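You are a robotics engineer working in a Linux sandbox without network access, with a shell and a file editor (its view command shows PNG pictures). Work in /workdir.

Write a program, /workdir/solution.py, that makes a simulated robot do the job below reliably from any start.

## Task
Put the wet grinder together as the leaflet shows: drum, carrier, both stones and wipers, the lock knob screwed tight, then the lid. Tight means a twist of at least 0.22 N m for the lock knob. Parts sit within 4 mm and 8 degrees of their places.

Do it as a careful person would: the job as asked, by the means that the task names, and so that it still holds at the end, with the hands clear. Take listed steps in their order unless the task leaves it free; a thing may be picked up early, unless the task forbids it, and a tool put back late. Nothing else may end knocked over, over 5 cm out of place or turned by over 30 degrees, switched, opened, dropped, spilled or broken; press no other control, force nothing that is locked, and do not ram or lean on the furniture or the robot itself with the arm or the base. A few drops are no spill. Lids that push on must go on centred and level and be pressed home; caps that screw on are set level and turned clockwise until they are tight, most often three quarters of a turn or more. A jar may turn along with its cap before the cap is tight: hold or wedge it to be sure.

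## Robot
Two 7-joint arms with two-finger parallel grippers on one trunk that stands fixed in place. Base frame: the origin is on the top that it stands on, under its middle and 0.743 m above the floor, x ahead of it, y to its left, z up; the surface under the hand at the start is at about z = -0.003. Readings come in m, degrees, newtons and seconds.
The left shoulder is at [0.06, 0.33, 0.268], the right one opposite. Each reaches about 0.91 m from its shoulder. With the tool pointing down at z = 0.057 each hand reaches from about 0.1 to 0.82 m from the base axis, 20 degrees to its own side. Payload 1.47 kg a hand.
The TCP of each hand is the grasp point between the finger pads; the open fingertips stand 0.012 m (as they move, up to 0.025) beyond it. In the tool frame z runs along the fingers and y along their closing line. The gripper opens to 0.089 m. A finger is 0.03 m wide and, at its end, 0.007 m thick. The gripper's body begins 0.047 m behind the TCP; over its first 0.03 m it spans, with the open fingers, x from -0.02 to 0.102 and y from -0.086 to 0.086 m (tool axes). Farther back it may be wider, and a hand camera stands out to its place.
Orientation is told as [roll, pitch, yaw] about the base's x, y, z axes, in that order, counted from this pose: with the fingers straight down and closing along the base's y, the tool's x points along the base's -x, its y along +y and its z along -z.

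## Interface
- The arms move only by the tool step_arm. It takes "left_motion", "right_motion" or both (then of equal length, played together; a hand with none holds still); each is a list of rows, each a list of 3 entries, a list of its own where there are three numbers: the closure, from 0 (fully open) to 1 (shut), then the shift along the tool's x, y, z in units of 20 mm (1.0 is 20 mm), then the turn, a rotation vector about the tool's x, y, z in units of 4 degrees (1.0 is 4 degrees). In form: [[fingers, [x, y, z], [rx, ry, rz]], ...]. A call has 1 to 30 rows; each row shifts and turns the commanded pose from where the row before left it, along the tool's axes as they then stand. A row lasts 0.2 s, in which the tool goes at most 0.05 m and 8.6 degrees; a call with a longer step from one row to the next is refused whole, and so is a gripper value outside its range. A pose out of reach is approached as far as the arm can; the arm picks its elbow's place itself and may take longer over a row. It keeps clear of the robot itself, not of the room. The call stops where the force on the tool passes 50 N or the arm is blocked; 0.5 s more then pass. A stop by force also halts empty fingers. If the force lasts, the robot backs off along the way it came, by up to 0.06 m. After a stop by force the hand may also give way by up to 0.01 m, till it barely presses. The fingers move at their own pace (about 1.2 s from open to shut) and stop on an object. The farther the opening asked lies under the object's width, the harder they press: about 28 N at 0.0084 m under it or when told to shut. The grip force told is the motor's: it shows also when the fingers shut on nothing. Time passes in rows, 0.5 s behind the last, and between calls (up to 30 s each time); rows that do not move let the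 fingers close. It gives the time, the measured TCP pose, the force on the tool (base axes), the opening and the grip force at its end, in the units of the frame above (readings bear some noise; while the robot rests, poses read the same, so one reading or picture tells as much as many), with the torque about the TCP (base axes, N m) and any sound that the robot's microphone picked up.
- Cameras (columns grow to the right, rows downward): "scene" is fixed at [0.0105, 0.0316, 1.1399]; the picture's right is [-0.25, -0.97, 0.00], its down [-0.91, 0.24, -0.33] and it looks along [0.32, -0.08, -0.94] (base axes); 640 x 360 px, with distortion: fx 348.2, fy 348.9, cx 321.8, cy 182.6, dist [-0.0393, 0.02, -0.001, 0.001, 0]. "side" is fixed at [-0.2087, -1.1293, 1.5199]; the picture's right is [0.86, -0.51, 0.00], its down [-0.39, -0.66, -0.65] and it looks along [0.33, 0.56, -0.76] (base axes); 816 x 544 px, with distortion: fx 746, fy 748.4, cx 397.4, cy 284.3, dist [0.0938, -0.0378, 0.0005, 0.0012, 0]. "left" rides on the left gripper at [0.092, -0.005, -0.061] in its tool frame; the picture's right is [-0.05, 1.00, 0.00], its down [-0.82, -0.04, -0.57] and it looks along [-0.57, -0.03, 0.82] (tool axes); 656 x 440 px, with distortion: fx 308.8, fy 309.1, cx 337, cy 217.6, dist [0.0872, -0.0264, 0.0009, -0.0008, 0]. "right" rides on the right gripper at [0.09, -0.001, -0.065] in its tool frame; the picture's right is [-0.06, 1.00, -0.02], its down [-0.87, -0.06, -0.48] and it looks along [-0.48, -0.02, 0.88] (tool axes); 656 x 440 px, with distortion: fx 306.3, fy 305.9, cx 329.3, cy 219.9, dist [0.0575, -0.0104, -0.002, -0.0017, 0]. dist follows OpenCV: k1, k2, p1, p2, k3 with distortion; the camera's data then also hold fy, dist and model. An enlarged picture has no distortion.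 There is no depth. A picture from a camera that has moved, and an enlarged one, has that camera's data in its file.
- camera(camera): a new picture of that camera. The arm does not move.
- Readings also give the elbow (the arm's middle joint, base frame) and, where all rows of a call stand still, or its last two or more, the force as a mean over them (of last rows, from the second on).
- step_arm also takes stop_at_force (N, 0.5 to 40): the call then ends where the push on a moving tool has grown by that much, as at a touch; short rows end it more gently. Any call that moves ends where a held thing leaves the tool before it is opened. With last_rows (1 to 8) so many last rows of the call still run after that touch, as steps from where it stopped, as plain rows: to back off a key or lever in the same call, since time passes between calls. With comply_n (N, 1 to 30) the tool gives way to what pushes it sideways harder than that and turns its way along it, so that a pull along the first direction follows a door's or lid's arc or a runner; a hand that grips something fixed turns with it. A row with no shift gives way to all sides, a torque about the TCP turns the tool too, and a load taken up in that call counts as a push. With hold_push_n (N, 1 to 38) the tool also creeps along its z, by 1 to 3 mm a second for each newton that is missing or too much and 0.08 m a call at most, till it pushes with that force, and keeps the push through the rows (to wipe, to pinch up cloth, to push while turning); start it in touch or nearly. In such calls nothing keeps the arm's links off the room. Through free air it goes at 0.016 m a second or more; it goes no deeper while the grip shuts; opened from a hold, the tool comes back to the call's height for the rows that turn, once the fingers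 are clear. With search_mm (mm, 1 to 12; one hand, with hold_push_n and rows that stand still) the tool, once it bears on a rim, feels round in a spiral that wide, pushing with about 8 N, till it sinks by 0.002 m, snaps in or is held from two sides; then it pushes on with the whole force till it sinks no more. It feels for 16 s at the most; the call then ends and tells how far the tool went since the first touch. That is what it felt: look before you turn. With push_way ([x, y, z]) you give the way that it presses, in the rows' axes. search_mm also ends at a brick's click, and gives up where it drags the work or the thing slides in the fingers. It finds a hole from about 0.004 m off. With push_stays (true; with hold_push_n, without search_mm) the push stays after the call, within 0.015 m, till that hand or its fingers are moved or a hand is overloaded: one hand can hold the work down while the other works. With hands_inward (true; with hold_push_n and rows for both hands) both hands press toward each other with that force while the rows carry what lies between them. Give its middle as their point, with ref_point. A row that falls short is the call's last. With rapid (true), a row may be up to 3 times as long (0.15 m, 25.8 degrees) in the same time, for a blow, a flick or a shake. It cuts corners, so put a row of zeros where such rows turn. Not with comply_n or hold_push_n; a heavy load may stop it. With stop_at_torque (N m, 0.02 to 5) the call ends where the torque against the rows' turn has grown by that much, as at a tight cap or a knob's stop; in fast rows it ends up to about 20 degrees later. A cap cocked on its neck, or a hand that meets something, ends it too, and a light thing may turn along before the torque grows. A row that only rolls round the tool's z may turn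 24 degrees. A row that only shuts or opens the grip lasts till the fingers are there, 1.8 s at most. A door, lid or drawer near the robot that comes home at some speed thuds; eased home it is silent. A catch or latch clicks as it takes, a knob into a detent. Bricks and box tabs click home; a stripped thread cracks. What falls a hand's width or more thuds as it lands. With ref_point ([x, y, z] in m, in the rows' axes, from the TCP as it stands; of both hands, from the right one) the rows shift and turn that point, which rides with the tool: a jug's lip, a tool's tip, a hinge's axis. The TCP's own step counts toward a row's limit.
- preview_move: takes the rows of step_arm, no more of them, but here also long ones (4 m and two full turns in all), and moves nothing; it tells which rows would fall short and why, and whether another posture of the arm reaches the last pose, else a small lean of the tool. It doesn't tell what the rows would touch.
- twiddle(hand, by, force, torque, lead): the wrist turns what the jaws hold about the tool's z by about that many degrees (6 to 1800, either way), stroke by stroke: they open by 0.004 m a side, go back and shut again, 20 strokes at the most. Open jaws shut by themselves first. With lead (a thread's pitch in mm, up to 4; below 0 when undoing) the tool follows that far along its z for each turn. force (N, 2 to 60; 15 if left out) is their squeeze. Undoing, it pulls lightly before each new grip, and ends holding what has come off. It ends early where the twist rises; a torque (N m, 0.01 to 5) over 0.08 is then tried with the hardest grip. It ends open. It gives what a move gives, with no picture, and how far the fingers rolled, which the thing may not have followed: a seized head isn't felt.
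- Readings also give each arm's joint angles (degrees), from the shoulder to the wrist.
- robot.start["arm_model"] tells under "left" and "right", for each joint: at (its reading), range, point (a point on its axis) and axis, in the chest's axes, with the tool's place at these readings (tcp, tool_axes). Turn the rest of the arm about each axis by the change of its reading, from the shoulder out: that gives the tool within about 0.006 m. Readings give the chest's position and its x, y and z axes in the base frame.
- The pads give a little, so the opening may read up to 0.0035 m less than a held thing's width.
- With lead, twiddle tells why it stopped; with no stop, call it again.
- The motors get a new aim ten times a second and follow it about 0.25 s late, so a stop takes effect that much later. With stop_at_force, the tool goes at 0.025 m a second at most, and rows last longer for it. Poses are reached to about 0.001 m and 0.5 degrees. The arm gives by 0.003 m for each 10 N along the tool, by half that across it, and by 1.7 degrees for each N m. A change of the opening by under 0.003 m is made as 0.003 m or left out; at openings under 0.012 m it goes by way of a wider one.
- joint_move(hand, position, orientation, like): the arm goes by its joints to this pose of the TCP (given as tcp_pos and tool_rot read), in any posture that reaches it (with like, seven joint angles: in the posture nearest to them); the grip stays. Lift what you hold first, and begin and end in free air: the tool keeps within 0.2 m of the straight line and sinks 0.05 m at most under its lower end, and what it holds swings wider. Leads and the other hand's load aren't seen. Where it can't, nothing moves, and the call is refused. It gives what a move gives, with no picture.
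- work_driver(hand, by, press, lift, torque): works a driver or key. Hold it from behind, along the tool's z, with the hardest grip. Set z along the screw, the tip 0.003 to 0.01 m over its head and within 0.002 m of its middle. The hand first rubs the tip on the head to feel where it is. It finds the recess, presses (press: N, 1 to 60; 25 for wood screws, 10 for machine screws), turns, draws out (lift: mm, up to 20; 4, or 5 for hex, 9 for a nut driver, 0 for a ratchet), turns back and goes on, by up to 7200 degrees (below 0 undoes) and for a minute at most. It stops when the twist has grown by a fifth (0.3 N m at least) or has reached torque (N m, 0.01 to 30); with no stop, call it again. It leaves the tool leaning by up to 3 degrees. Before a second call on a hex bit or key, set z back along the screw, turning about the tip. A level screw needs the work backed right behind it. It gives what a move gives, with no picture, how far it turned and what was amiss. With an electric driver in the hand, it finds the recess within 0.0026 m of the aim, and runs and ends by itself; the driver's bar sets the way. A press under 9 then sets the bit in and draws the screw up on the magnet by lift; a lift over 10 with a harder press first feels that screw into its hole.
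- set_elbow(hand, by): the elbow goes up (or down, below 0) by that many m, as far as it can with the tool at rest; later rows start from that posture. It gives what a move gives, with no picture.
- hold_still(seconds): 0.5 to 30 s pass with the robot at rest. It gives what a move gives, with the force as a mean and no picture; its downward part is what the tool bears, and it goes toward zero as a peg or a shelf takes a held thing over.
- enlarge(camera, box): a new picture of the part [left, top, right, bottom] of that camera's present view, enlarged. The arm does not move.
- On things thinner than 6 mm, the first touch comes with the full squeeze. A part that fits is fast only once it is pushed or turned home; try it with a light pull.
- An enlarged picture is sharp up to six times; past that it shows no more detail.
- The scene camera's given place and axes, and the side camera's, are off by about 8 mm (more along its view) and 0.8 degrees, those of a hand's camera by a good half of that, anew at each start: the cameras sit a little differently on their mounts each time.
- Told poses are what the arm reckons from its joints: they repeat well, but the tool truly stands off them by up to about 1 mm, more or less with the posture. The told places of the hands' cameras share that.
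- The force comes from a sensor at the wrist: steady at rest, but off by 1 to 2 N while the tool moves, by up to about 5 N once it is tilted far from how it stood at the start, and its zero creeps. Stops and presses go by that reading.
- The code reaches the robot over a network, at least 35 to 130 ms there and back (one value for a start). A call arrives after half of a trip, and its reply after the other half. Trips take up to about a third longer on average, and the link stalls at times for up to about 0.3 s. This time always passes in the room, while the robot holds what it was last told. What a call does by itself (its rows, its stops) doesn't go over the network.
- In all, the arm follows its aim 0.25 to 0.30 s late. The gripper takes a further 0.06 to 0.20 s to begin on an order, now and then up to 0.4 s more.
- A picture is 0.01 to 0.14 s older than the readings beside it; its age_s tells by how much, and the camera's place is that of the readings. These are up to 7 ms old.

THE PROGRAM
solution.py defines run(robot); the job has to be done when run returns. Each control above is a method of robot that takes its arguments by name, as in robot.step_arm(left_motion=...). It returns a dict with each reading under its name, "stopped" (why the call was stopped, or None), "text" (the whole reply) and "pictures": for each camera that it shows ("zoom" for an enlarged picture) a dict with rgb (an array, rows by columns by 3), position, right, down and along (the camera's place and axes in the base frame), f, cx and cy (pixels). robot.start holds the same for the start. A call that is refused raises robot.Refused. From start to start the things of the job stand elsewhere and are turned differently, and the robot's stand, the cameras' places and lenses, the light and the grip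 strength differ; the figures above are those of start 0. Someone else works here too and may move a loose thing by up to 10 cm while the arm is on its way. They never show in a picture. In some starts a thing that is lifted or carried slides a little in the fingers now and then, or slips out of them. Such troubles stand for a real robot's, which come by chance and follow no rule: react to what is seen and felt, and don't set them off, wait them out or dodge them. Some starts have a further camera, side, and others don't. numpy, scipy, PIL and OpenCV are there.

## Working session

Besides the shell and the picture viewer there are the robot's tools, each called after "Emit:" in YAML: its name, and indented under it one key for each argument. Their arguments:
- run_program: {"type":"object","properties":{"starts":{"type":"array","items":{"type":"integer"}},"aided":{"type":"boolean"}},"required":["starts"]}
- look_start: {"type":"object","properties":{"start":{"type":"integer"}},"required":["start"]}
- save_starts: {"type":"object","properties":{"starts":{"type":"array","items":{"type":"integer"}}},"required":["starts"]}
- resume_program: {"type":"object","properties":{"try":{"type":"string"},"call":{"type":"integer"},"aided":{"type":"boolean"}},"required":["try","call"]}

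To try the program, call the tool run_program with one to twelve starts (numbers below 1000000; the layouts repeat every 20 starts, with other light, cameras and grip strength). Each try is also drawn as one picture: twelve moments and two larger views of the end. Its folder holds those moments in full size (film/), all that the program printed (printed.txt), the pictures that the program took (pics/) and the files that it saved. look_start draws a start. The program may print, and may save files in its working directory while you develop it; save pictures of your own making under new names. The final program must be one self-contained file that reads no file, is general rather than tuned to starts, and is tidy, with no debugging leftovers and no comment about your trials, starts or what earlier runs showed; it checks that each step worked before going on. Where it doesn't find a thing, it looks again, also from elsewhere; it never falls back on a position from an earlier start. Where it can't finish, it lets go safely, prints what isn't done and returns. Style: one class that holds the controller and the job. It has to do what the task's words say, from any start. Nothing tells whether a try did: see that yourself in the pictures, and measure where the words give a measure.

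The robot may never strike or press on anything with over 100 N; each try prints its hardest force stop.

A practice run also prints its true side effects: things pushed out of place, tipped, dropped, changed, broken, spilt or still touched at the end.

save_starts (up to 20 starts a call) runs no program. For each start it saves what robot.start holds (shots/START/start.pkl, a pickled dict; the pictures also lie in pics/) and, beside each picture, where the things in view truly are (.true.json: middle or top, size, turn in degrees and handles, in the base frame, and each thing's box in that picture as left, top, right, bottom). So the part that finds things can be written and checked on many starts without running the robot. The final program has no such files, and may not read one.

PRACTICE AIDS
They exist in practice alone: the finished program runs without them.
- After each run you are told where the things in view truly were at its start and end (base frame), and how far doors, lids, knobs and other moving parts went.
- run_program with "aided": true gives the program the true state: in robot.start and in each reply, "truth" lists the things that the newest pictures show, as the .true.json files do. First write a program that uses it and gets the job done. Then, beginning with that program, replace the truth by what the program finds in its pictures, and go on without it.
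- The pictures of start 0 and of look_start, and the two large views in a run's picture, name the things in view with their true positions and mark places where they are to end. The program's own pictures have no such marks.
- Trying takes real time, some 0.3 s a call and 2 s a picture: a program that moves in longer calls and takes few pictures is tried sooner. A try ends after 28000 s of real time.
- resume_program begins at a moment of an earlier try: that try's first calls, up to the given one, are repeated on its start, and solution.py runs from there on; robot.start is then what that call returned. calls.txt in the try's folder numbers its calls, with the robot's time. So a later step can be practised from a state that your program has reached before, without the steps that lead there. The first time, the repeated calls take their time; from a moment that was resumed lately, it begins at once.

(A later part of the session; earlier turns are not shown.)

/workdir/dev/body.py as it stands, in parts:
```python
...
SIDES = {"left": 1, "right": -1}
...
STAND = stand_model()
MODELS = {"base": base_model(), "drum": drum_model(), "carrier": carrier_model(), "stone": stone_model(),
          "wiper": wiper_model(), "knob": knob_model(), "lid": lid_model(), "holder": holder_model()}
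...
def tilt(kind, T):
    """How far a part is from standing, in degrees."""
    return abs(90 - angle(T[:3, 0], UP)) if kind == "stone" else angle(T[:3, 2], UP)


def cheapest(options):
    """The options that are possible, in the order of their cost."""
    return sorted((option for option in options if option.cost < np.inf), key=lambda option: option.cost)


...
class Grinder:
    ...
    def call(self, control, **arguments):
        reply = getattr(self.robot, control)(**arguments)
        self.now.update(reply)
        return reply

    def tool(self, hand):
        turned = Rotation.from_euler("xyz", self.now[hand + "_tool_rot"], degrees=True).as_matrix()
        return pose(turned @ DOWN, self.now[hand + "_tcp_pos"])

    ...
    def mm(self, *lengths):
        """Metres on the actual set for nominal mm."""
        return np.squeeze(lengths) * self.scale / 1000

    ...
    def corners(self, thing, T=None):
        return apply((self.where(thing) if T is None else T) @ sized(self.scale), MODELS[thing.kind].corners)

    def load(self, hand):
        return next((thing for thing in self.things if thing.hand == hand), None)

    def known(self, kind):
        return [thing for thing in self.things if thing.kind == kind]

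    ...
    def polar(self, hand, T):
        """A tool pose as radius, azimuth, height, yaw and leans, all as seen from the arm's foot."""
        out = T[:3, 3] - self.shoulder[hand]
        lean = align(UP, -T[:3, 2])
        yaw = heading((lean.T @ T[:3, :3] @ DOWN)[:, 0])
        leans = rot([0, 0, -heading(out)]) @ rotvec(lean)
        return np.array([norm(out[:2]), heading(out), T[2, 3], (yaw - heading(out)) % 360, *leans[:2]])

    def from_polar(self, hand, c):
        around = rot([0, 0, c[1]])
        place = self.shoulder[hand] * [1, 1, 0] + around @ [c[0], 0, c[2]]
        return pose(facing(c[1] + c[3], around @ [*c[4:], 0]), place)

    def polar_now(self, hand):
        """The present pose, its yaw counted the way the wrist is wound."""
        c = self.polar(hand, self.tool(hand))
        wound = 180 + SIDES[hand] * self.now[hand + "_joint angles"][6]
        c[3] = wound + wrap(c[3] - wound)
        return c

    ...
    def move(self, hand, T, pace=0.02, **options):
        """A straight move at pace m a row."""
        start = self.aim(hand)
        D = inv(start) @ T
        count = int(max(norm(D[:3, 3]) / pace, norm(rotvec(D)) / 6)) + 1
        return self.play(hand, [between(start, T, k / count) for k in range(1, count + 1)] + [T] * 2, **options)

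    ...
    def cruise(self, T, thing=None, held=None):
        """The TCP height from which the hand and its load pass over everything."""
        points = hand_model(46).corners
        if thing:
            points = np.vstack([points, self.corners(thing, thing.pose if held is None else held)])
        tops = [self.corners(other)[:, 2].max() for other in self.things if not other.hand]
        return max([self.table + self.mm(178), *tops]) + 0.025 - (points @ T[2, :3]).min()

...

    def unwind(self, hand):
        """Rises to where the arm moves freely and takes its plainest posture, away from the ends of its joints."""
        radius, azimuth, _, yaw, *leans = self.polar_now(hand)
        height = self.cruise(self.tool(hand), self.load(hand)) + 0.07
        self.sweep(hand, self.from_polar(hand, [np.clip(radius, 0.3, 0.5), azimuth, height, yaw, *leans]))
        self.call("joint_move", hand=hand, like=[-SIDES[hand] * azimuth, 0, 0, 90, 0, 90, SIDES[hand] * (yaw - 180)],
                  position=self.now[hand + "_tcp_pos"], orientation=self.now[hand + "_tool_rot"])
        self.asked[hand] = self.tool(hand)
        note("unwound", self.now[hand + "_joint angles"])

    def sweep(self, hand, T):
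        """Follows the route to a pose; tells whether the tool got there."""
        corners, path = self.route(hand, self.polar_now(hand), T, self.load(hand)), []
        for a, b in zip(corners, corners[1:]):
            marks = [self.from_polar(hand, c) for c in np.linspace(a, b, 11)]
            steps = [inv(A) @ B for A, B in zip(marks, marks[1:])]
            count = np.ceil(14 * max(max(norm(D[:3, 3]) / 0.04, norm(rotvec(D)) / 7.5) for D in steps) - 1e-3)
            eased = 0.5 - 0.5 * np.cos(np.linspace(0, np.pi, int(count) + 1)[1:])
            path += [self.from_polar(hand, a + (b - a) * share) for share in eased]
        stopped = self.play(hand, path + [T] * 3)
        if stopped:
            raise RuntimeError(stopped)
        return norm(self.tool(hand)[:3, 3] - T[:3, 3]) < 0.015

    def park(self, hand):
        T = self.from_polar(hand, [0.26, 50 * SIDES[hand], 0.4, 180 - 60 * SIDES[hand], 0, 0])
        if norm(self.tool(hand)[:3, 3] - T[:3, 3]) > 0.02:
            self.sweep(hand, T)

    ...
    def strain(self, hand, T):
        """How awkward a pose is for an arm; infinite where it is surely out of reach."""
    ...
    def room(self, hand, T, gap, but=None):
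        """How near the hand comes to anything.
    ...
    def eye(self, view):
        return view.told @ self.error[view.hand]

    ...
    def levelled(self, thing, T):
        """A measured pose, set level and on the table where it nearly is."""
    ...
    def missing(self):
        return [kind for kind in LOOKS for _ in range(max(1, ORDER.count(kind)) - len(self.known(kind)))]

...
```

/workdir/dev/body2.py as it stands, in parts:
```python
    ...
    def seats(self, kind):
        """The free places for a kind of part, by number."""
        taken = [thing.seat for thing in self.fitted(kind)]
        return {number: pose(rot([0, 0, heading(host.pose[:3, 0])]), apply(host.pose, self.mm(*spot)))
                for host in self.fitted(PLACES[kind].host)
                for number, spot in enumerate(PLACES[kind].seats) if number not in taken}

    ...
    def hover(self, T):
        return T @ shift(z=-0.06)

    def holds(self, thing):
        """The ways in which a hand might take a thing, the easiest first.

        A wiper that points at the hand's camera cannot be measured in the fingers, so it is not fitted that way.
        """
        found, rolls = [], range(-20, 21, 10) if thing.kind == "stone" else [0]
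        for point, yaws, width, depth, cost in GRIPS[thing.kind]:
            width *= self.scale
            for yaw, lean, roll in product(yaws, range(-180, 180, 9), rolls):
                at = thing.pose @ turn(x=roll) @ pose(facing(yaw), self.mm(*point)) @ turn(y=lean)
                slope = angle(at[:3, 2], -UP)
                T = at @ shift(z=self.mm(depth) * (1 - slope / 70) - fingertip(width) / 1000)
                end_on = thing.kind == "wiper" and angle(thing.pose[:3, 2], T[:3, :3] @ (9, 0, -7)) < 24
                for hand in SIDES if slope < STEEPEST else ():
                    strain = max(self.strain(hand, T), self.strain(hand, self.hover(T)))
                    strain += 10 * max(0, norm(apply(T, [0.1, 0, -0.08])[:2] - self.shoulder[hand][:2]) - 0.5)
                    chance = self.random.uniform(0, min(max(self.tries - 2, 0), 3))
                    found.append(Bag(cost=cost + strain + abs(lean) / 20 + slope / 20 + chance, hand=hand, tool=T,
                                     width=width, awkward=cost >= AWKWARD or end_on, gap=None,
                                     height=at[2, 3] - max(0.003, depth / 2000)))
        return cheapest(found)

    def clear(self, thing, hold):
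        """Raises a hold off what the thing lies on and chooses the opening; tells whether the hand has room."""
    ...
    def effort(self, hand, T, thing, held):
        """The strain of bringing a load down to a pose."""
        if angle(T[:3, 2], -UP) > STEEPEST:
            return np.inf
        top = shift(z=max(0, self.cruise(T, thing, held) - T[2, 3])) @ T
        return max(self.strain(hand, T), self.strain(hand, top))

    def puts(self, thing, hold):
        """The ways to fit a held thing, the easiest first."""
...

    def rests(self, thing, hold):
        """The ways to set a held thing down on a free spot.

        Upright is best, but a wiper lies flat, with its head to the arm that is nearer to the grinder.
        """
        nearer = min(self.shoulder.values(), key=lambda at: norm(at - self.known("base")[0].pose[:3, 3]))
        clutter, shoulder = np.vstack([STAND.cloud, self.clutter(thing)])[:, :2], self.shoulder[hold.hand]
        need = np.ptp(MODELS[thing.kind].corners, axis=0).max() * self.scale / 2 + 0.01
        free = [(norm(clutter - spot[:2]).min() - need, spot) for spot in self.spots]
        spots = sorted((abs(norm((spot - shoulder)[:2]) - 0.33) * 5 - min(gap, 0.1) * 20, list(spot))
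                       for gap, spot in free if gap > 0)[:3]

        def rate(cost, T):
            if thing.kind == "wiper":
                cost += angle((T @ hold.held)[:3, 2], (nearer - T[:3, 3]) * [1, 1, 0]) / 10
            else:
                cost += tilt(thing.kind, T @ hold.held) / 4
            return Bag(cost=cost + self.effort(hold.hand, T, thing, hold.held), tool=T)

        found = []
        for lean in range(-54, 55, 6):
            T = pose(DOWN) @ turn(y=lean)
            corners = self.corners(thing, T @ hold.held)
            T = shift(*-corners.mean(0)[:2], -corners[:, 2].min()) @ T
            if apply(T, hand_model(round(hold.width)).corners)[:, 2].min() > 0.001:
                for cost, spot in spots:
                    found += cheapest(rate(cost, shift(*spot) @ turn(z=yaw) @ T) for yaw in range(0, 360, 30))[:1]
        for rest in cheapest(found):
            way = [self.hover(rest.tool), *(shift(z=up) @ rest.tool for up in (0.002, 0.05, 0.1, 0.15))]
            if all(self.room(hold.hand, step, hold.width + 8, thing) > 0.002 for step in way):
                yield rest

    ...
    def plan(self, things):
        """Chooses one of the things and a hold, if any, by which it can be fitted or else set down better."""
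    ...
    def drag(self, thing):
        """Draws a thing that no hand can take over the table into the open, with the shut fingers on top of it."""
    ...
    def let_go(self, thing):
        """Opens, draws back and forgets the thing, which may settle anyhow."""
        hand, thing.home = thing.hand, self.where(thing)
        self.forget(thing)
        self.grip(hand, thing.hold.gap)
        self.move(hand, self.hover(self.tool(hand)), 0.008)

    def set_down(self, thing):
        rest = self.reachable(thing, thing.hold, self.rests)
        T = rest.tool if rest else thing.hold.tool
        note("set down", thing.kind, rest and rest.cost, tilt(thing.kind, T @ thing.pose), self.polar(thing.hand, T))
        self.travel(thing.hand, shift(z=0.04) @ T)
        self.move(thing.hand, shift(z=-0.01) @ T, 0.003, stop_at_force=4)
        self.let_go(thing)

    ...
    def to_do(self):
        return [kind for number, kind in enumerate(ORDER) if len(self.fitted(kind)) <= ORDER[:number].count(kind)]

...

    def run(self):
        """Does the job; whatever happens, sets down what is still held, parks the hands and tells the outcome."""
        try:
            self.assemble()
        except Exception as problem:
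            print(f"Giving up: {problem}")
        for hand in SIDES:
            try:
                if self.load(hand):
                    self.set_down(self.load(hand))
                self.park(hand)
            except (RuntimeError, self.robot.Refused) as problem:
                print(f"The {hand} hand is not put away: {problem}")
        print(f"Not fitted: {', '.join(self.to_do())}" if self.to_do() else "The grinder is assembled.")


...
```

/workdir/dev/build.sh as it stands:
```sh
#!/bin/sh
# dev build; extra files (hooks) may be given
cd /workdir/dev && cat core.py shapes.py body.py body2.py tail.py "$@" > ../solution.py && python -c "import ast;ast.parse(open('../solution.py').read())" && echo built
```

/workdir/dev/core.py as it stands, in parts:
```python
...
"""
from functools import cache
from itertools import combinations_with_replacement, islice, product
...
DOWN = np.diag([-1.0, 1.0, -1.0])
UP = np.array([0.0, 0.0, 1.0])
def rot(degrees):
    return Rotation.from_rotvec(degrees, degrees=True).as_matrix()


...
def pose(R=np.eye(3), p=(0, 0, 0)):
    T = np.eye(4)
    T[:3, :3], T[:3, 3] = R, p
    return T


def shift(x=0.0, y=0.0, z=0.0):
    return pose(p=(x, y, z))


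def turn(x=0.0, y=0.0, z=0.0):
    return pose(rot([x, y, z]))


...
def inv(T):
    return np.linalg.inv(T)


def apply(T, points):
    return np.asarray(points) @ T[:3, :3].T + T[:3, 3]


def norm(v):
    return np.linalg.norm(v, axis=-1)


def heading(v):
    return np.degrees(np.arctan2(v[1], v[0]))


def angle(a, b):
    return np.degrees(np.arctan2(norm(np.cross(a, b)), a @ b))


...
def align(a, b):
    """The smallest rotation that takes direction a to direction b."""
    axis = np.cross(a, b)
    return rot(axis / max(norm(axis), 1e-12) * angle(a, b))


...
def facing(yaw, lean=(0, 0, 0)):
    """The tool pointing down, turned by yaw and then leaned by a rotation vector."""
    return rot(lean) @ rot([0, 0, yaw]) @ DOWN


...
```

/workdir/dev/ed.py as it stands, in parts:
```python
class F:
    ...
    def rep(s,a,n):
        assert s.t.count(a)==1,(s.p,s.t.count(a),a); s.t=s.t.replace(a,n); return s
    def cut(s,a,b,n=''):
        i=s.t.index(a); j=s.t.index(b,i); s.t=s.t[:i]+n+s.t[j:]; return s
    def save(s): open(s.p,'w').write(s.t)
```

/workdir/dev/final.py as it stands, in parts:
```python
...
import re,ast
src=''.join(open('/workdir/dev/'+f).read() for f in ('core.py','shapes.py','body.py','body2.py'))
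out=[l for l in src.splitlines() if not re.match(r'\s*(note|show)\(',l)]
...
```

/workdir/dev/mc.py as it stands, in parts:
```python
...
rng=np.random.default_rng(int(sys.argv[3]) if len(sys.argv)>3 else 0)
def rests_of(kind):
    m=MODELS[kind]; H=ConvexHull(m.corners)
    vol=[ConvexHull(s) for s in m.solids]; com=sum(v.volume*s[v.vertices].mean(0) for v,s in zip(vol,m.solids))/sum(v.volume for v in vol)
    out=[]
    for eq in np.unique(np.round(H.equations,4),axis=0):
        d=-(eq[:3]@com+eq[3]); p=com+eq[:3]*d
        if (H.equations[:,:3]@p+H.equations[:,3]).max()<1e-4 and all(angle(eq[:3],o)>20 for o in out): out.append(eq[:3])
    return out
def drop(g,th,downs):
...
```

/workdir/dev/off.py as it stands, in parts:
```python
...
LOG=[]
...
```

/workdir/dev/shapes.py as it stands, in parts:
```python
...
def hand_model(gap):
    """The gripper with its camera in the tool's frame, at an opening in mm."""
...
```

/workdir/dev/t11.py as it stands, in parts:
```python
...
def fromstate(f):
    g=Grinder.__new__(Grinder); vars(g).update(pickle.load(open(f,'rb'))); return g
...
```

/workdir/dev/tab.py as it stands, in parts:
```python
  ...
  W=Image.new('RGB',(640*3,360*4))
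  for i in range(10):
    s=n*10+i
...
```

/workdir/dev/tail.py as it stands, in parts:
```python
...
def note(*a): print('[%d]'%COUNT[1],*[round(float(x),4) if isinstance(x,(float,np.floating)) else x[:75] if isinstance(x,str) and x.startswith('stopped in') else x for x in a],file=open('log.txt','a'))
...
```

Emit:
resume_program:
  try: "038_start309"
  call: 185

```text
start 309: the program ran to its end; ended at 398 s after 6 calls; force stops 0; side effects: wg stone1 is still touched; picture: runs/041_start309/film.png
truly, at the start (base frame, m): wet grinder base middle [0.363, 0.052, 0.092], turned -115.0 degrees; grinder drum middle [0.55, 0.273, 0.051], turned -93.0 degrees; roller carrier middle [0.223, -0.173, 0.037], turned -104.0 degrees; roller stone middle [0.317, 0.364, 0.03], turned -174.0 degrees; roller stone middle [0.327, 0.273, 0.03], turned -174.0 degrees; batter wiper middle [0.289, 0.507, 0.051], turned 99.0 degrees; batter wiper middle [0.29, 0.459, 0.051], turned 94.0 degrees; grinder lid middle [0.402, -0.285, 0.017], turned -106.0 degrees; lock knob middle [0.207, -0.327, 0.004], turned -73.0 degrees; roller holder middle [0.316, 0.377, 0.012], turned -84.0 degrees; wet grinder leaflet middle [0.619, -0.406, 0.129], turned -106.0 degrees
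truly, at the end (base frame, m): wet grinder base middle [0.363, 0.052, 0.092], turned -115.0 degrees; grinder drum middle [0.305, 0.079, 0.133], turned 128.0 degrees; roller carrier middle [0.305, 0.08, 0.134], turned 65.0 degrees; roller stone middle [0.284, 0.035, 0.315], turned 65.0 degrees; roller stone middle [0.327, 0.273, 0.03], turned -174.0 degrees; batter wiper middle [0.289, 0.507, 0.051], turned 99.0 degrees; batter wiper middle [0.29, 0.459, 0.051], turned 94.0 degrees; grinder lid middle [0.402, -0.285, 0.017], turned -106.0 degrees; lock knob middle [0.207, -0.327, 0.004], turned -73.0 degrees
start [154.2, 46.3, -127.3, 117.8, 34.7, 93.9, -96.3] [  0.37 -52.83   0.33 117.53   0.26   0.36] [-0.0928, 0.2101, 0.4941]
right [34.6, -64.3, -33.8, 118.3, -34.2, 117.1, -8.7] [  0.26 -49.89   0.4  239.89  -0.09   0.05] [-0.1251, -0.4931, 0.434]
refused it found no way there; nothing moved
elbow [172.9, 32.9, -135.0, 119.3, 22.3, 85.9, -84.1] [  0.37 -52.76   0.33 117.46   0.26   0.36] [-0.062, 0.2769, 0.534]
jm ok [67.0, -21.4, -11.6, 120.5, -4.5, 80.7, -58.2] [  0.37 -52.68   0.33 117.48   0.31   0.27] [0.047, 0.3879, 0.5599]
EXC Traceback (most recent call last):
  File "solution.py", line 1617, in run
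    try: setup(g); g.run()
         ~~~~~^^^
  File "solution.py", line 1635, in setup
    raise KeyError
KeyError
```

```bash
cd /workdir/dev && head -20 core.py && cat > p1.py <<'E'
from ed import F
F('body.py').cut('    def unwind(self, hand):','    def sweep(self, hand, T):','''    def unwind(self, hand):
        """Backs away from the arms' feet, rises and tries for the plainest posture, far from the joints' ends."""
        for at in self.shoulder.values():
            out = (self.tool(hand)[:3, 3] - at) * [1, 1, 0]
            if norm(out) < 0.18:
                self.move(hand, shift(*out * 0.3 + UP * 0.02) @ self.tool(hand), 0.005, stop_at_force=5)
        radius, azimuth, _, yaw, *leans = self.polar_now(hand)
        height = self.cruise(self.tool(hand), self.load(hand)) + 0.07
        self.sweep(hand, self.from_polar(hand, [np.clip(radius, 0.4, 0.5), azimuth, height, yaw, *leans]))
        plain = [-SIDES[hand] * azimuth, 0, 0, 90, 0, 90, SIDES[hand] * (yaw - 180)]
        with suppress(self.robot.Refused):
            self.call("set_elbow", hand=hand, by=0.3)
            self.call("joint_move", hand=hand, position=self.now[hand + "_tcp_pos"],
                      orientation=self.now[hand + "_tool_rot"], like=plain)
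        self.asked[hand] = self.tool(hand)
        note("unwound", self.now[hand + "_joint angles"])

''').save()
F('body2.py').rep('''    def run(self):
        """Does the job; whatever happens, sets down what is still held, parks the hands and tells the outcome."""''','''    def put_away(self, hand):
        """Sets down what a hand still holds, on a free spot or else right below it, and parks the hand."""
        if self.load(hand):
            with suppress(RuntimeError, self.robot.Refused):
                self.set_down(self.load(hand))
        if self.load(hand):
            self.move(hand, shift(z=self.table - self.tool(hand)[2, 3]) @ self.tool(hand), 0.003, stop_at_force=4)
            self.let_go(self.load(hand))
        self.park(hand)

    def run(self):
        """Does the job; whatever happens, puts the hands away and tells the outcome."""''').rep('''                if self.load(hand):
                    self.set_down(self.load(hand))
                self.park(hand)
''','''                self.put_away(hand)
''').save()
F('core.py').rep('from functools','from contextlib import suppress\nfrom functools').save()
E
cat ed.py; python p1.py; grep -n "def sweep" body.py; ls ../runs/038_start308/state* | tr '\n' ' '
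```

```text
"""Assembles a table-top wet grinder: drum, carrier, stones, wipers, lock knob and lid.

Every part is found in the hand cameras by fitting the edges of its shape to the picture.
Shapes are given in mm at nominal size; the size of the actual set is measured on the base.
"""
from functools import cache
from itertools import combinations_with_replacement, islice, product
from types import SimpleNamespace as Bag

import cv2
import numpy as np
from scipy.spatial import ConvexHull
from scipy.spatial.transform import Rotation

# ---------------------------------------------------------------- poses

DOWN = np.diag([-1.0, 1.0, -1.0])
UP = np.array([0.0, 0.0, 1.0])


class F:
    def __init__(s,p): s.p=p; s.t=open(p).read()
    def rep(s,a,n):
        assert s.t.count(a)==1,(s.p,s.t.count(a),a); s.t=s.t.replace(a,n); return s
    def cut(s,a,b,n=''):
        i=s.t.index(a); j=s.t.index(b,i); s.t=s.t[:i]+n+s.t[j:]; return s
    def save(s): open(s.p,'w').write(s.t)
290:    def sweep(self, hand, T):
../runs/038_start308/state0122.pkl ../runs/038_start308/state0219.pkl ../runs/038_start308/state0246.pkl ../runs/038_start308/state0269.pkl ../runs/038_start308/state0299.pkl ../runs/038_start308/state0326.pkl ../runs/038_start308/state0350.pkl ../runs/038_start308/state0407.pkl ../runs/038_start308/state0432.pkl ../runs/038_start308/state0455.pkl ../runs/038_start308/state0478.pkl ../runs/038_start308/state0503.pkl ../runs/038_start308/state0527.pkl ../runs/038_start308/state0551.pkl ../runs/038_start308/state0654.pkl ../runs/038_start308/state0679.pkl ../runs/038_start308/state0706.pkl ../runs/038_start308/state0730.pkl 
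```

```bash
cd /workdir/dev && ./build.sh && cat off.py && cat > t19.py <<'E'
import off,sys
from off import *
from t11 import fromstate
g=fromstate('../runs/038_start308/state0455.pkl'); g.reaches=lambda *a,**k:True
B=g.known('base')[0].pose; print(B[:3,3],heading(B[:3,0]),g.seats('wiper'))
w=[t for t in g.known('wiper') if t.seat is None][0]
for hand in SIDES:
  for yaw,wd in ((0,33.3),(90,12.9)):
    for lean in (-63,-54,-45,-36,-27,27,36,45,54,63):
        T=pose(facing(yaw),g.mm(0,0,-8))@turn(y=lean)@shift(z=-.02)
        hold=Bag(hand=hand,held=inv(T),awkward=False,width=wd*g.scale)
        print(hand,yaw,lean,'%.0f'%angle(UP,T[:3,:3]@(9,0,-7)),['%.1f'%p.cost for p in g.puts(w,hold)])
for h in g.holds(w)[:40]:
    ok=g.clear(w,h)
    print(h.hand,'%.1f'%h.cost,'%.0f'%h.width,h.awkward,ok,'lean %.0f'%angle(h.tool[:3,2],-w.pose[:3,2]),g.polar(h.hand,h.tool),ok and ['%.1f'%p.cost for p in g.puts(w,h)])
print(w.pose)
E
python t19.py
```

```text
built
# offline harness: builds the module from the dev files and gives a Grinder without a robot
import pickle,glob,sys,time
src=''.join(open('/workdir/dev/'+f).read() for f in ('core.py','shapes.py','body.py','body2.py'))
exec(compile(src,'sol','exec'))
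np.set_printoptions(suppress=True,linewidth=180,precision=2)
LOG=[]
def note(*a): LOG.append(a)
def show(*a): pass
RUNS=sorted(glob.glob('../runs/009_start*'))+sorted(glob.glob('../runs/008_start*'))
CAL=pickle.load(open('cal.pkl','rb'))
NAMES={'base':'wet grinder base','drum':'grinder drum','lid':'grinder lid','carrier':'roller carrier','knob':'lock knob','stone':'roller stone','wiper':'batter wiper','holder':'roller holder'}
def load(run):
    D=pickle.load(open(run+'/data.pkl','rb')); V=[]
    for e in D['views']:
        p=dict(e['pic']);p['rgb']=cv2.imdecode(p['rgb'],1)
        if 'dist' in p and np.any(p['dist']):
            K=np.array([[p['f'],0,p['cx']-.5],[0,p['fy'],p['cy']-.5],[0,0,1]]);K2=K.copy();K2[1,1]=p['f']
            mx,my=cv2.initUndistortRectifyMap(K,np.array(p['dist']),None,K2,p['rgb'].shape[1::-1],cv2.CV_32F)
            p['rgb']=cv2.remap(p['rgb'],mx,my,cv2.INTER_LINEAR,borderMode=cv2.BORDER_REPLICATE)
        v=make_view(p); v.hand=e['hand'];v.name=e['name'];v.gap=e['gap']*1000; v.tool=v.told@inv(D['mount'][v.hand]); V.append(v)
    g=Grinder.__new__(Grinder); g.mount=D['mount']; he,B,s=CAL[run]
    g.error={h:nudge(he[h]) for h in he}; g.scale=s; g.table=B[2,3]; g.things=[]
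    g.shoulder={'left':np.array([.06,.33,.268]),'right':np.array([.06,-.33,.268])}
    T={}
    for kind,name in NAMES.items():
        T[kind]=[pose(rot([0,0,t['yaw']]),[*t['centre'][:2],{'stone':t['centre'][2],'wiper':t['foot_top_z'][1]}.get(kind,g.table)]) for t in D['truth'].get(name,[])]
    T['base']=[B]
    return g,V,T
def draw(g,v,items):
    im=(255*(v.rgb/255.)**0.7).astype(np.uint8)[...,::-1].copy()
    for kind,T in items:
        for p in outline(v,MODELS[kind],inv(g.eye(v))@T@sized(g.scale))[1]: cv2.circle(im,(int(p[0]*16),int(p[1]*16)),10,(0,255,0),-1,cv2.LINE_AA,4)
    return im
def tile(ims,cols,out='m.png',sc=1,flip=True):
    ims=[cv2.resize(i[::-1,::-1] if flip else i,None,fx=sc,fy=sc,interpolation=cv2.INTER_AREA) for i in ims]
    h=max(i.shape[0] for i in ims);w=max(i.shape[1] for i in ims)
    W=np.zeros(((len(ims)+cols-1)//cols*h,cols*w,3),np.uint8)
    for k,i in enumerate(ims): W[(k//cols)*h:(k//cols)*h+i.shape[0],(k%cols)*w:(k%cols)*w+i.shape[1]]=i if i.ndim==3 else i[...,None]
    cv2.imwrite(out,W)
[ 0.44 -0.24 -0.01] -71.48553261399184 {1: array([[-0.31, -0.95,  0.  ,  0.5 ],
       [ 0.95, -0.31,  0.  , -0.22],
       [ 0.  ,  0.  ,  1.  ,  0.18],
       [ 0.  ,  0.  ,  0.  ,  1.  ]])}
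left 0 -63 115 []
left 0 -54 106 ['3.2']
left 0 -45 97 ['3.1']
left 0 -36 88 ['3.1']
left 0 -27 79 ['3.0']
left 0 27 25 ['2.3']
left 0 36 16 ['2.3']
left 0 45 7 ['2.3']
left 0 54 2 ['2.4']
left 0 63 11 []
left 90 -63 115 []
left 90 -54 106 []
left 90 -45 97 ['6.4']
left 90 -36 88 ['4.8']
left 90 -27 79 ['4.4']
left 90 27 25 ['4.3']
left 90 36 16 ['3.7']
left 90 45 7 ['3.1']
left 90 54 2 ['2.7']
left 90 63 11 []
right 0 -63 115 []
right 0 -54 106 ['3.0', '3.1']
right 0 -45 97 ['2.7', '2.8']
right 0 -36 88 ['2.5', '2.5']
right 0 -27 79 ['2.1', '2.2']
right 0 27 25 ['2.1', '2.2']
right 0 36 16 ['2.5', '2.6']
right 0 45 7 ['2.7', '2.8']
right 0 54 2 ['3.0', '3.2']
right 0 63 11 []
right 90 -63 115 []
right 90 -54 106 []
right 90 -45 97 []
right 90 -36 88 []
right 90 -27 79 ['0.8']
right 90 27 25 ['0.1']
right 90 36 16 ['0.2']
right 90 45 7 ['0.4']
right 90 54 2 ['0.6']
right 90 63 11 []
right 4.5 14 False True lean 81 [  0.37 -34.18   0.03 184.49  -0.27  -4.54] []
right 5.5 14 False True lean 63 [  0.36 -34.25   0.03 184.67   1.19 -22.48] []
right 5.8 14 False True lean 99 [  0.38 -34.11   0.03 184.32  -1.65  13.41] []
right 5.9 14 False True lean 90 [  0.37 -34.14   0.03 184.41  -0.97   4.44] []
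right 6.2 14 False True lean 72 [  0.37 -34.21   0.03 184.58   0.45 -13.51] []
right 6.3 14 False True lean 54 [  0.36 -34.29   0.03 184.76   1.96 -31.44] []
right 7.0 14 False True lean 45 [  0.36 -34.34   0.03 184.86   2.75 -40.41] []
right 7.1 14 False True lean 108 [  0.38 -34.07   0.03 184.24  -2.31  22.39] []
right 7.3 14 False False lean 36 [  0.36 -34.38   0.03 184.97   3.57 -49.37] False
right 9.4 14 False True lean 117 [  0.38 -34.03   0.03 184.15  -2.94  31.37] []
right 10.2 14 False False lean 135 [  0.39 -33.96   0.03 183.97  -4.14  49.33] False
right 11.9 14 False True lean 126 [  0.38 -34.03   0.03 184.09  -3.57  40.35] []
[[ 0.5  -0.07 -0.87  0.36]
 [ 0.87  0.03  0.49 -0.53]
 [-0.01 -1.    0.08  0.01]
 [ 0.    0.    0.    1.  ]]
```

View /workdir/runs/038_start308/v054_found_wiper.jpg

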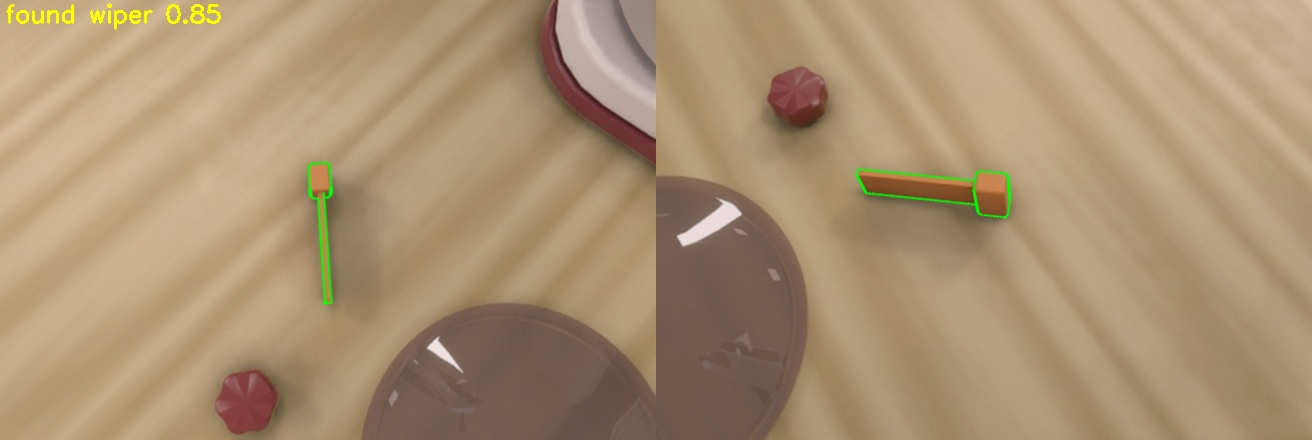

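```bash
cd /workdir/dev && cat > p1.py <<'E'
from ed import F
F('body2.py').rep('''but a wiper lies flat, with its head to the arm that is nearer to the grinder.''','''but a wiper is tipped onto its wide face, its head to the arm that is nearer to the grinder.''').rep('''                cost += angle((T @ hold.held)[:3, 2], (nearer - T[:3, 3]) * [1, 1, 0]) / 10
''','''                face, _, head = (T @ hold.held)[:3, :3].T
                cost += angle(head, (nearer - T[:3, 3]) * [1, 1, 0]) / 10 - 15 * abs(face[2])
''').rep('''        for lean in range(-54, 55, 6):
            T = pose(DOWN) @ turn(y=lean)
''','''        for lean, roll in product(range(-54, 55, 6), (-25, 0, 25) if thing.kind == "wiper" else [0]):
            T = pose(DOWN) @ turn(x=roll) @ turn(y=lean)
''').save()
E
python p1.py; cat > mc2.py <<'E'
# Monte-Carlo of whole regrasp chains: mc2.py KIND N seed
import mc
from mc import *
kind=sys.argv[1]; downs=rests_of(kind)
def settle(g,th,T):
    if kind=='stone': return g.levelled(th,pose(rot([0,0,heading(T[:3,0])]),T[:3,3]-[0,0,.05]))
    d=T[:3,:3].T@-UP
    if kind=='wiper':
        c=[x for x in downs if abs(x[2])<.5 and (abs(x[0])>.7)==(abs(d[0])>.25)]
    else: c=downs
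    n=min(c,key=lambda x:angle(x,d)); T=pose(align(T[:3,:3]@n+1e-7,-UP)@T[:3,:3],T[:3,3]); T[2,3]+=g.table-g.corners(th,T)[:,2].min(); return T
states=[]
for f in sorted(glob.glob('../runs/03[068]_start*/state*.pkl')):
    g=fromstate(f)
    if g.to_do() and g.to_do()[0]==kind and not any(t.hand for t in g.things) and not g.missing() and g.tries==1: states.append(f)
res=[]; bad=[]
for n in range(int(sys.argv[2])):
    f=states[rng.integers(len(states))]; g=fromstate(f); g.reaches=lambda *a,**k:True; g.traces=[]
    th=[t for t in g.known(kind) if t.seat is None][0]; th.pose=th.home=P=drop(g,th,[d for d in downs if kind!='wiper' or abs(d[2])<.5]); t0=time.time(); chain=[]
    for k in range(7):
        g.tries=k+2; hold=g.plan([th])[1]
        if hold is None: chain.append('none'); break
        chain.append('%s:%s:%.0f'%(hold.hand[0],LOG[-1][3],tilt(kind,th.pose)))
        if LOG[-1][3]=='puts': break
        th.pose=th.home=settle(g,th,next(g.rests(th,hold)).tool@hold.held)
    r=len(chain) if 'puts' in chain[-1] else 'none%d'%len(chain) if chain[-1]=='none' else 'loop'
    res.append(r)
    if not isinstance(r,int): bad.append((f,kind,P)); print(f[8:20],P[:3,3]*1000,th.pose[:3,3]*1000,chain,'%.0fs'%(time.time()-t0),flush=True)
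print(kind,{r:res.count(r) for r in set(res)}); pickle.dump(bad,open('bad2_%s%s.pkl'%(kind,sys.argv[3]),'wb'))
E
nproc; for s in 1 2 3; do OMP_NUM_THREADS=1 timeout 560 python mc2.py wiper 25 $s > /tmp/w$s.txt 2>&1 & done; OMP_NUM_THREADS=1 timeout 560 python mc2.py knob 20 1 > /tmp/k1.txt 2>&1; wait; cat /tmp/w?.txt /tmp/k1.txt
```

```text
2
038_start305 [334.55 130.66   3.29] [334.55 130.66   3.29] ['none'] 1s
036_start225 [275.3   98.35   4.53] [275.3   98.35   4.53] ['none'] 1s
036_start214 [311.34 208.48  10.69] [311.34 208.48  10.69] ['none'] 1s
038_start305 [263.89 291.29   3.29] [263.89 291.29   3.29] ['none'] 4s
038_start318 [276.04 244.68  12.75] [276.04 244.68  12.75] ['none'] 0s
036_start218 [335.64 358.94  13.02] [500.77 290.48   1.73] ['l:rests:86', 'l:rests:86', 'l:rests:86', 'l:rests:86', 'l:rests:86', 'l:rests:86', 'l:rests:86'] 56s
wiper {'none1': 5, 1: 13, 2: 6, 'loop': 1}
038_start318 [361.44 590.67   1.47] [500.75 290.31   1.47] ['l:rests:86', 'l:rests:86', 'l:rests:86', 'l:rests:86', 'l:rests:86', 'l:rests:86', 'l:rests:86'] 50s
030_start208 [127.79 199.67  -1.06] [127.79 199.67  -1.06] ['none'] 2s
036_start216 [175.01 270.21   2.33] [ 331.17 -144.6     2.33] ['r:rests:86', 'r:rests:86', 'r:rests:86', 'r:rests:86', 'r:rests:86', 'r:rests:86', 'r:rests:86'] 53s
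036_start231 [385.83 128.24  18.15] [385.83 128.24  18.15] ['none'] 0s
038_start302 [344.82 179.28   1.42] [344.82 179.28   1.42] ['none'] 1s
036_start232 [ 178.17 -191.41   12.09] [ 178.17 -191.41   12.09] ['none'] 0s
wiper {1: 8, 2: 10, 3: 1, 'none1': 4, 'loop': 2}
038_start305 [291.98 115.9    3.29] [291.98 115.9    3.29] ['none'] 1s
036_start227 [ 302.6  -112.47   13.31] [ 302.6  -112.47   13.31] ['none'] 1s
038_start306 [255.17 380.18   2.62] [255.17 380.18   2.62] ['none'] 1s
038_start304 [377.84 245.16  11.33] [377.84 245.16  11.33] ['none'] 0s
030_start202 [303.3  152.58   1.59] [303.3  152.58   1.59] ['none'] 1s
030_start206 [249.98  75.76  12.32] [249.98  75.76  12.32] ['none'] 1s
036_start216 [201.63 295.12  12.73] [201.63 295.12  12.73] ['none'] 2s
038_start300 [289.82  53.98   5.38] [ 314.98 -267.53    5.38] ['r:rests:86', 'r:rests:86', 'r:rests:86', 'r:rests:86', 'r:rests:86', 'r:rests:86', 'r:rests:86'] 64s
wiper {1: 7, 'none1': 7, 2: 10, 'loop': 1}
038_start300 [ 308.83 -232.97   13.84] [ 308.83 -232.97   13.84] ['none'] 1s
knob {1: 3, 2: 14, 3: 2, 'none1': 1}
```

```bash
cd /workdir/dev && cat > t20.py <<'E'
import sys; sys.argv=['x','wiper','0','99']
from mc2 import *
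for s,key in ((1,'036_start218'),(2,'036_start216'),(3,'038_start300')):
  for f,k,P in pickle.load(open('bad2_wiper%d.pkl'%s,'rb')):
    if key not in f: continue
    g=fromstate(f); g.reaches=lambda *a,**k:True; g.traces=[]
    th=[t for t in g.known(kind) if t.seat is None][0]; th.pose=th.home=P
    for k in range(2):
        hold=g.plan([th])[1]; th.pose=th.home=settle(g,th,next(g.rests(th,hold)).tool@hold.held)
    B=g.known('base')[0].pose; print(f,B[:3,3],heading(B[:3,0]),{k:v[:3,3] for k,v in g.seats('wiper').items()},th.pose[:3,3],th.pose[2,:3])
    for h in g.holds(th):
        if h.awkward and h.width<30 or angle(h.tool[:3,2],-th.pose[:3,2])>65: continue
        ok=g.clear(th,h); aw=h.awkward; h.awkward=False
        print(' ',h.hand,'%.1f'%h.cost,'%.0f'%h.width,aw,ok,'lean %.0f'%angle(h.tool[:3,2],-th.pose[:3,2]),g.polar(h.hand,h.tool),ok and ['%.1f'%p.cost for p in g.puts(th,h)])
    for hand in SIDES:
      for yaw,wd in ((0,33.3),(90,12.9)):
        o=[]
        for lean in (-54,-45,-36,36,45,54):
            T=pose(facing(yaw),g.mm(0,0,-8))@turn(y=lean)@shift(z=-.02)
            o.append((lean,len(list(g.puts(th,Bag(hand=hand,held=inv(T),awkward=False,width=wd*g.scale))))))
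        print('   ',hand,yaw,o)
E
python t20.py
```

```text
wiper {}
../runs/036_start218/state0314.pkl [ 0.28  0.12 -0.01] -105.2316285455738 {1: array([0.22, 0.14, 0.18])} [0.5  0.29 0.  ] [-1.    0.    0.07]
  left 7.4 37 False False lean 54 [  0.44  -5.16   0.02 185.16   2.88 -31.94] False
  left 7.4 37 False False lean 45 [  0.44  -5.2    0.02 185.2    3.72 -40.9 ] False
  left 7.4 37 False False lean 63 [  0.44  -5.12   0.02 185.12   2.06 -22.98] False
  left 7.4 37 False False lean 36 [  0.43  -5.23   0.02 185.23   4.57 -49.86] False
  right 11.2 37 True False lean 36 [  0.76  55.12   0.02 304.88 -41.08 -28.63] False
  right 11.5 37 True False lean 45 [  0.76  54.93   0.02 305.07 -33.62 -23.6 ] False
  right 11.5 37 False False lean 36 [  0.76  55.12   0.02 124.88 -41.08 -28.63] False
  right 12.0 37 False False lean 45 [  0.76  54.93   0.02 125.07 -33.62 -23.6 ] False
  right 12.1 37 True False lean 54 [  0.76  54.73   0.02 305.27 -26.19 -18.52] False
  right 12.7 37 False False lean 54 [  0.76  54.73   0.02 125.27 -26.19 -18.52] False
  right 13.0 37 True False lean 63 [  0.76  54.53   0.02 305.47 -18.79 -13.39] False
  right 13.7 37 False False lean 63 [  0.76  54.53   0.02 125.47 -18.79 -13.39] False
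    left 0 [(-54, 2), (-45, 2), (-36, 2), (36, 2), (45, 2), (54, 2)]
    left 90 [(-54, 0), (-45, 1), (-36, 2), (36, 2), (45, 1), (54, 1)]
    right 0 [(-54, 0), (-45, 0), (-36, 0), (36, 1), (45, 1), (54, 1)]
    right 90 [(-54, 1), (-45, 2), (-36, 2), (36, 2), (45, 2), (54, 2)]
../runs/036_start216/state0250.pkl [ 0.37  0.04 -0.01] -86.94485809553503 {1: array([0.43, 0.04, 0.17])} [ 0.33 -0.14  0.  ] [ 1.   -0.    0.07]
  left 7.7 34 False False lean 36 [  0.54 -60.26   0.02 180.26   0.23 -50.07] False
  right 7.8 34 True False lean 63 [  0.33  34.28   0.02 265.72 -23.01   1.72] False
  right 7.8 34 False False lean 63 [  0.33  34.28   0.02  85.72 -23.01   1.72] False
  right 7.9 34 True False lean 54 [  0.33  34.84   0.02 265.16 -31.96   2.71] False
  left 7.9 34 False False lean 45 [  0.54 -60.26   0.02 180.26   0.18 -41.07] False
  right 8.0 34 False False lean 54 [  0.33  34.84   0.02  85.16 -31.96   2.71] False
  right 8.0 34 True False lean 45 [  0.33  35.4    0.02 264.6  -40.89   3.87] False
  right 8.1 34 False False lean 45 [  0.33  35.4    0.02  84.6  -40.89   3.87] False
  left 8.2 34 False False lean 54 [  0.54 -60.26   0.02 180.26   0.14 -32.07] False
  right 8.2 34 True False lean 36 [  0.33  35.94   0.02 264.06 -49.8    5.18] False
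  right 8.3 34 False False lean 36 [  0.33  35.94   0.02  84.06 -49.8    5.18] False
  left 8.4 34 False False lean 63 [  0.55 -60.25   0.02 180.25   0.1  -23.07] False
    left 0 [(-54, 2), (-45, 2), (-36, 2), (36, 2), (45, 2), (54, 2)]
    left 90 [(-54, 0), (-45, 1), (-36, 1), (36, 1), (45, 1), (54, 1)]
    right 0 [(-54, 1), (-45, 2), (-36, 2), (36, 2), (45, 2), (54, 1)]
    right 90 [(-54, 0), (-45, 1), (-36, 1), (36, 1), (45, 1), (54, 1)]
../runs/038_start300/state0278.pkl [ 0.31 -0.08 -0.  ] -79.52733455141386 {0: array([ 0.26, -0.09,  0.17]), 1: array([ 0.37, -0.07,  0.17])} [ 0.27 -0.35  0.01] [ 1.   -0.    0.07]
  left 11.4 33 True False lean 54 [  0.71 -72.93   0.02  72.93  30.66  -9.41] False
  left 11.5 33 True False lean 45 [  0.71 -73.18   0.02  73.18  39.32 -11.88] False
  left 11.5 33 True False lean 63 [  0.71 -72.68   0.02  72.68  22.03  -6.87] False
  left 11.7 33 False False lean 45 [  0.71 -73.18   0.02 253.18  39.32 -11.88] False
  left 11.7 33 False False lean 54 [  0.71 -72.93   0.02 252.93  30.66  -9.41] False
  left 11.7 33 True False lean 36 [  0.71 -73.42   0.02  73.42  47.99 -14.29] False
  left 11.9 33 False False lean 36 [  0.71 -73.42   0.02 253.42  47.99 -14.29] False
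  left 13.3 33 False True lean 63 [  0.72 -72.19   0.03 252.19  21.97  -7.06] []
    left 0 [(-54, 2), (-45, 3), (-36, 4), (36, 4), (45, 3), (54, 2)]
    left 90 [(-54, 1), (-45, 3), (-36, 3), (36, 3), (45, 3), (54, 3)]
    right 0 [(-54, 4), (-45, 4), (-36, 4), (36, 4), (45, 4), (54, 4)]
    right 90 [(-54, 1), (-45, 3), (-36, 3), (36, 3), (45, 3), (54, 3)]
```

```bash
cd /workdir/dev && cat > p1.py <<'E'
from ed import F
F('body2.py').rep('''    def holds(self, thing):''','''    def chance(self):
        """A random cost that grows with the tries, so that a choice that fails is not made for ever."""
        return self.random.uniform(0, np.clip(self.tries - 2, 0, 3))

    def holds(self, thing):''').rep('''                    chance = self.random.uniform(0, min(max(self.tries - 2, 0), 3))
                    found.append(Bag(cost=cost + strain + abs(lean) / 20 + slope / 20 + chance, hand=hand, tool=T,
''','''                    found.append(Bag(cost=cost + strain + (abs(lean) + slope) / 20 + self.chance(), hand=hand, tool=T,
''').rep('''        spots = sorted((abs(norm((spot - shoulder)[:2]) - 0.33) * 5 - min(gap, 0.1) * 20, list(spot))
''','''        spots = sorted((abs(norm((spot - shoulder)[:2]) - 0.33) * 5 - min(gap, 0.1) * 20 + self.chance(), list(spot))
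''').save()
F('mc2.py').rep('''        if hold is None: chain.append('none'); break
''','''        if hold is None:
            g.visit=lambda *a:True; g.grip=g.move=lambda *a,**k:None; g.tool=lambda h:np.eye(4); g.now={'left_contact_force':0,'right_contact_force':0}; g.lost=lambda *a:RuntimeError(); LOG.append(('x',))
            try: g.drag(th)
            except RuntimeError: pass
            if LOG[-1][0]!='dragged': chain.append('none'); break
            th.pose=th.home=shift(*LOG[-1][1]*.035)@th.pose; chain.append('drag'); continue
''').rep('range(7)','range(10)').save()
E
python p1.py; for s in 1 2 3; do OMP_NUM_THREADS=1 timeout 570 python mc2.py wiper 25 $s > /tmp/w$s.txt 2>&1 & done;  wait; cat /tmp/w?.txt
```

```text
038_start318 [276.04 244.68  12.75] [391.94 357.57   1.47] ['drag', 'l:rests:86', 'l:rests:86', 'l:rests:86', 'l:rests:86', 'l:rests:86', 'l:rests:86', 'l:rests:86', 'l:rests:86', 'l:rests:86'] 60s
036_start218 [335.64 358.94  13.02] [386.04 312.9    1.73] ['l:rests:86', 'l:rests:86', 'l:rests:86', 'l:rests:86', 'l:rests:86', 'l:rests:86', 'l:rests:86', 'l:rests:86', 'l:rests:86', 'l:rests:86'] 64s
wiper {1: 13, 2: 7, 3: 2, 4: 1, 'loop': 2}
036_start231 [385.83 128.24  18.15] [385.83 128.24  18.15] ['none'] 0s
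036_start232 [ 178.17 -191.41   12.09] [235.35 178.6    0.34] ['drag', 'l:rests:86', 'l:rests:86', 'l:rests:86', 'l:rests:86', 'l:rests:86', 'l:rests:86', 'l:rests:86', 'l:rests:86', 'l:rests:86'] 72s
wiper {1: 8, 2: 10, 3: 2, 4: 2, 'none1': 1, 8: 1, 'loop': 1}
038_start304 [377.84 245.16  11.33] [ 189.63 -136.21    0.02] ['drag', 'l:rests:86', 'l:rests:86', 'r:rests:86', 'r:rests:86', 'r:rests:86', 'r:rests:86', 'r:rests:86', 'r:rests:86', 'r:rests:86'] 85s
030_start202 [303.3  152.58   1.59] [303.3  152.58   1.59] ['none'] 1s
030_start206 [249.98  75.76  12.32] [ 345.37 -194.22    1.98] ['drag', 'r:rests:86', 'r:rests:86', 'r:rests:86', 'r:rests:86', 'r:rests:86', 'r:rests:86', 'r:rests:86', 'r:rests:86', 'r:rests:86'] 99s
038_start300 [289.82  53.98   5.38] [452.25 214.04   5.38] ['r:rests:86', 'r:rests:86', 'r:rests:86', 'r:rests:86', 'r:rests:86', 'r:rests:86', 'r:rests:86', 'r:rests:86', 'r:rests:86', 'r:rests:86'] 60s
wiper {1: 7, 2: 11, 3: 3, 'none1': 1, 'loop': 3}
```

```bash
cd /workdir/dev && cat > p1.py <<'E'
from ed import F
F('body2.py').cut('    def rests(self, thing, hold):','        for rest in cheapest(found):','''    def beds(self, thing, hand):
        """Free spots for a thing, the handiest first, each with its cost and the frames in which it may lie there.

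        A wiper has to lie so that the arm nearer to the grinder can take it by the head with a leaning hand.
        """
        nearer = min(SIDES, key=lambda arm: norm(self.shoulder[arm] - self.known("base")[0].pose[:3, 3]))
        clutter = np.vstack([STAND.cloud, self.clutter(thing)])[:, :2]
        need = np.ptp(MODELS[thing.kind].corners, axis=0).max() * self.scale / 2 + 0.01
        free = [(norm(clutter - spot[:2]).min() - need, norm((spot - self.shoulder[hand])[:2]), spot)
                for spot in self.spots]

        def takeable(frame):
            T = frame @ pose(DOWN, (0.035, 0, 0.01)) @ turn(y=42) @ shift(z=-0.03)
            return all(self.strain(nearer, step) < 1.5 and self.room(nearer, step, 50, thing) > 0.003
                       for step in (T, self.hover(T), shift(z=0.08) @ self.hover(T)))

        for bed in cheapest(Bag(cost=abs(away - 0.33) * 5 - min(gap, 0.1) * 20 + self.chance(), spot=spot)
                            for gap, away, spot in free if gap > 0):
            frames = (shift(*bed.spot) @ turn(z=yaw) for yaw in range(0, 360, 30))
            bed.frames = [frame for frame in frames if thing.kind != "wiper" or takeable(frame)]
            if bed.frames:
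                yield bed

    def rests(self, thing, hold):
        """The ways to set a held thing down; upright is best, but a wiper is tipped onto its wide face."""
        def rate(cost, T):
            W = T @ hold.held
            cost += 15 * (abs(W[2, 2]) - abs(W[2, 0])) if thing.kind == "wiper" else tilt(thing.kind, W) / 4
            return Bag(cost=cost + self.effort(hold.hand, T, thing, hold.held), tool=T)

        found, beds = [], list(islice(self.beds(thing, hold.hand), 3))
        for lean, roll in product(range(-54, 55, 6), (-25, 0, 25) if thing.kind == "wiper" else [0]):
            T = pose(DOWN) @ turn(x=roll) @ turn(y=lean)
            T = turn(z=-heading((T @ hold.held)[:3, 2])) @ T
            corners = self.corners(thing, T @ hold.held)
            T = shift(*-corners.mean(0)[:2], -corners[:, 2].min()) @ T
            if apply(T, hand_model(round(hold.width)).corners)[:, 2].min() > 0.001:
                for bed in beds:
                    found += cheapest(rate(bed.cost, frame @ T) for frame in bed.frames)[:1]
''').save()
E
python p1.py; python - <<'E'
import sys; sys.path.insert(0,'/workdir/dev')
from off import *
print(MODELS['wiper'].corners.mean(0))
T = pose(DOWN, (0.035, 0, 0.01)) @ turn(y=42) @ shift(z=-0.03); print(T, apply(T,hand_model(50).corners)[:,2].min())
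E
for s in 1 2 3; do OMP_NUM_THREADS=1 timeout 570 python mc2.py wiper 25 $s > /tmp/w$s.txt 2>&1 & done;  wait; cat /tmp/w?.txt
```

```text
[-0.    0.   -0.01]
[[-0.74  0.   -0.67  0.06]
 [ 0.    1.    0.    0.  ]
 [ 0.67  0.   -0.74  0.03]
 [ 0.    0.    0.    1.  ]] 0.006271016963365683
wiper {1: 13, 2: 8, 3: 3, 4: 1}
036_start231 [385.83 128.24  18.15] [385.83 128.24  18.15] ['none'] 0s
wiper {1: 8, 2: 13, 3: 3, 'none1': 1}
030_start202 [303.3  152.58   1.59] [303.3  152.58   1.59] ['none'] 1s
wiper {1: 7, 2: 12, 3: 5, 'none1': 1}
```

```bash
cd /workdir/dev && cat > p1.py <<'E'
from ed import F
F('body2.py').rep('''T = shift(*-corners.mean(0)[:2], -corners[:, 2].min()) @ T''','''T = shift(*-corners.min(0) - np.ptp(corners, axis=0) * [0.5, 0.5, 0]) @ T''').save()
E
python p1.py; export OMP_NUM_THREADS=1; (timeout 570 python mc2.py wiper 30 4; ) > /tmp/a.txt 2>&1 & (timeout 300 python mc2.py knob 40 2; timeout 270 python mc2.py stone 40 2) > /tmp/b.txt 2>&1;  wait; cat /tmp/a.txt /tmp/b.txt
```

```text
wiper {1: 10, 2: 12, 3: 6, 4: 2}
stone {1: 35, 2: 5}
```

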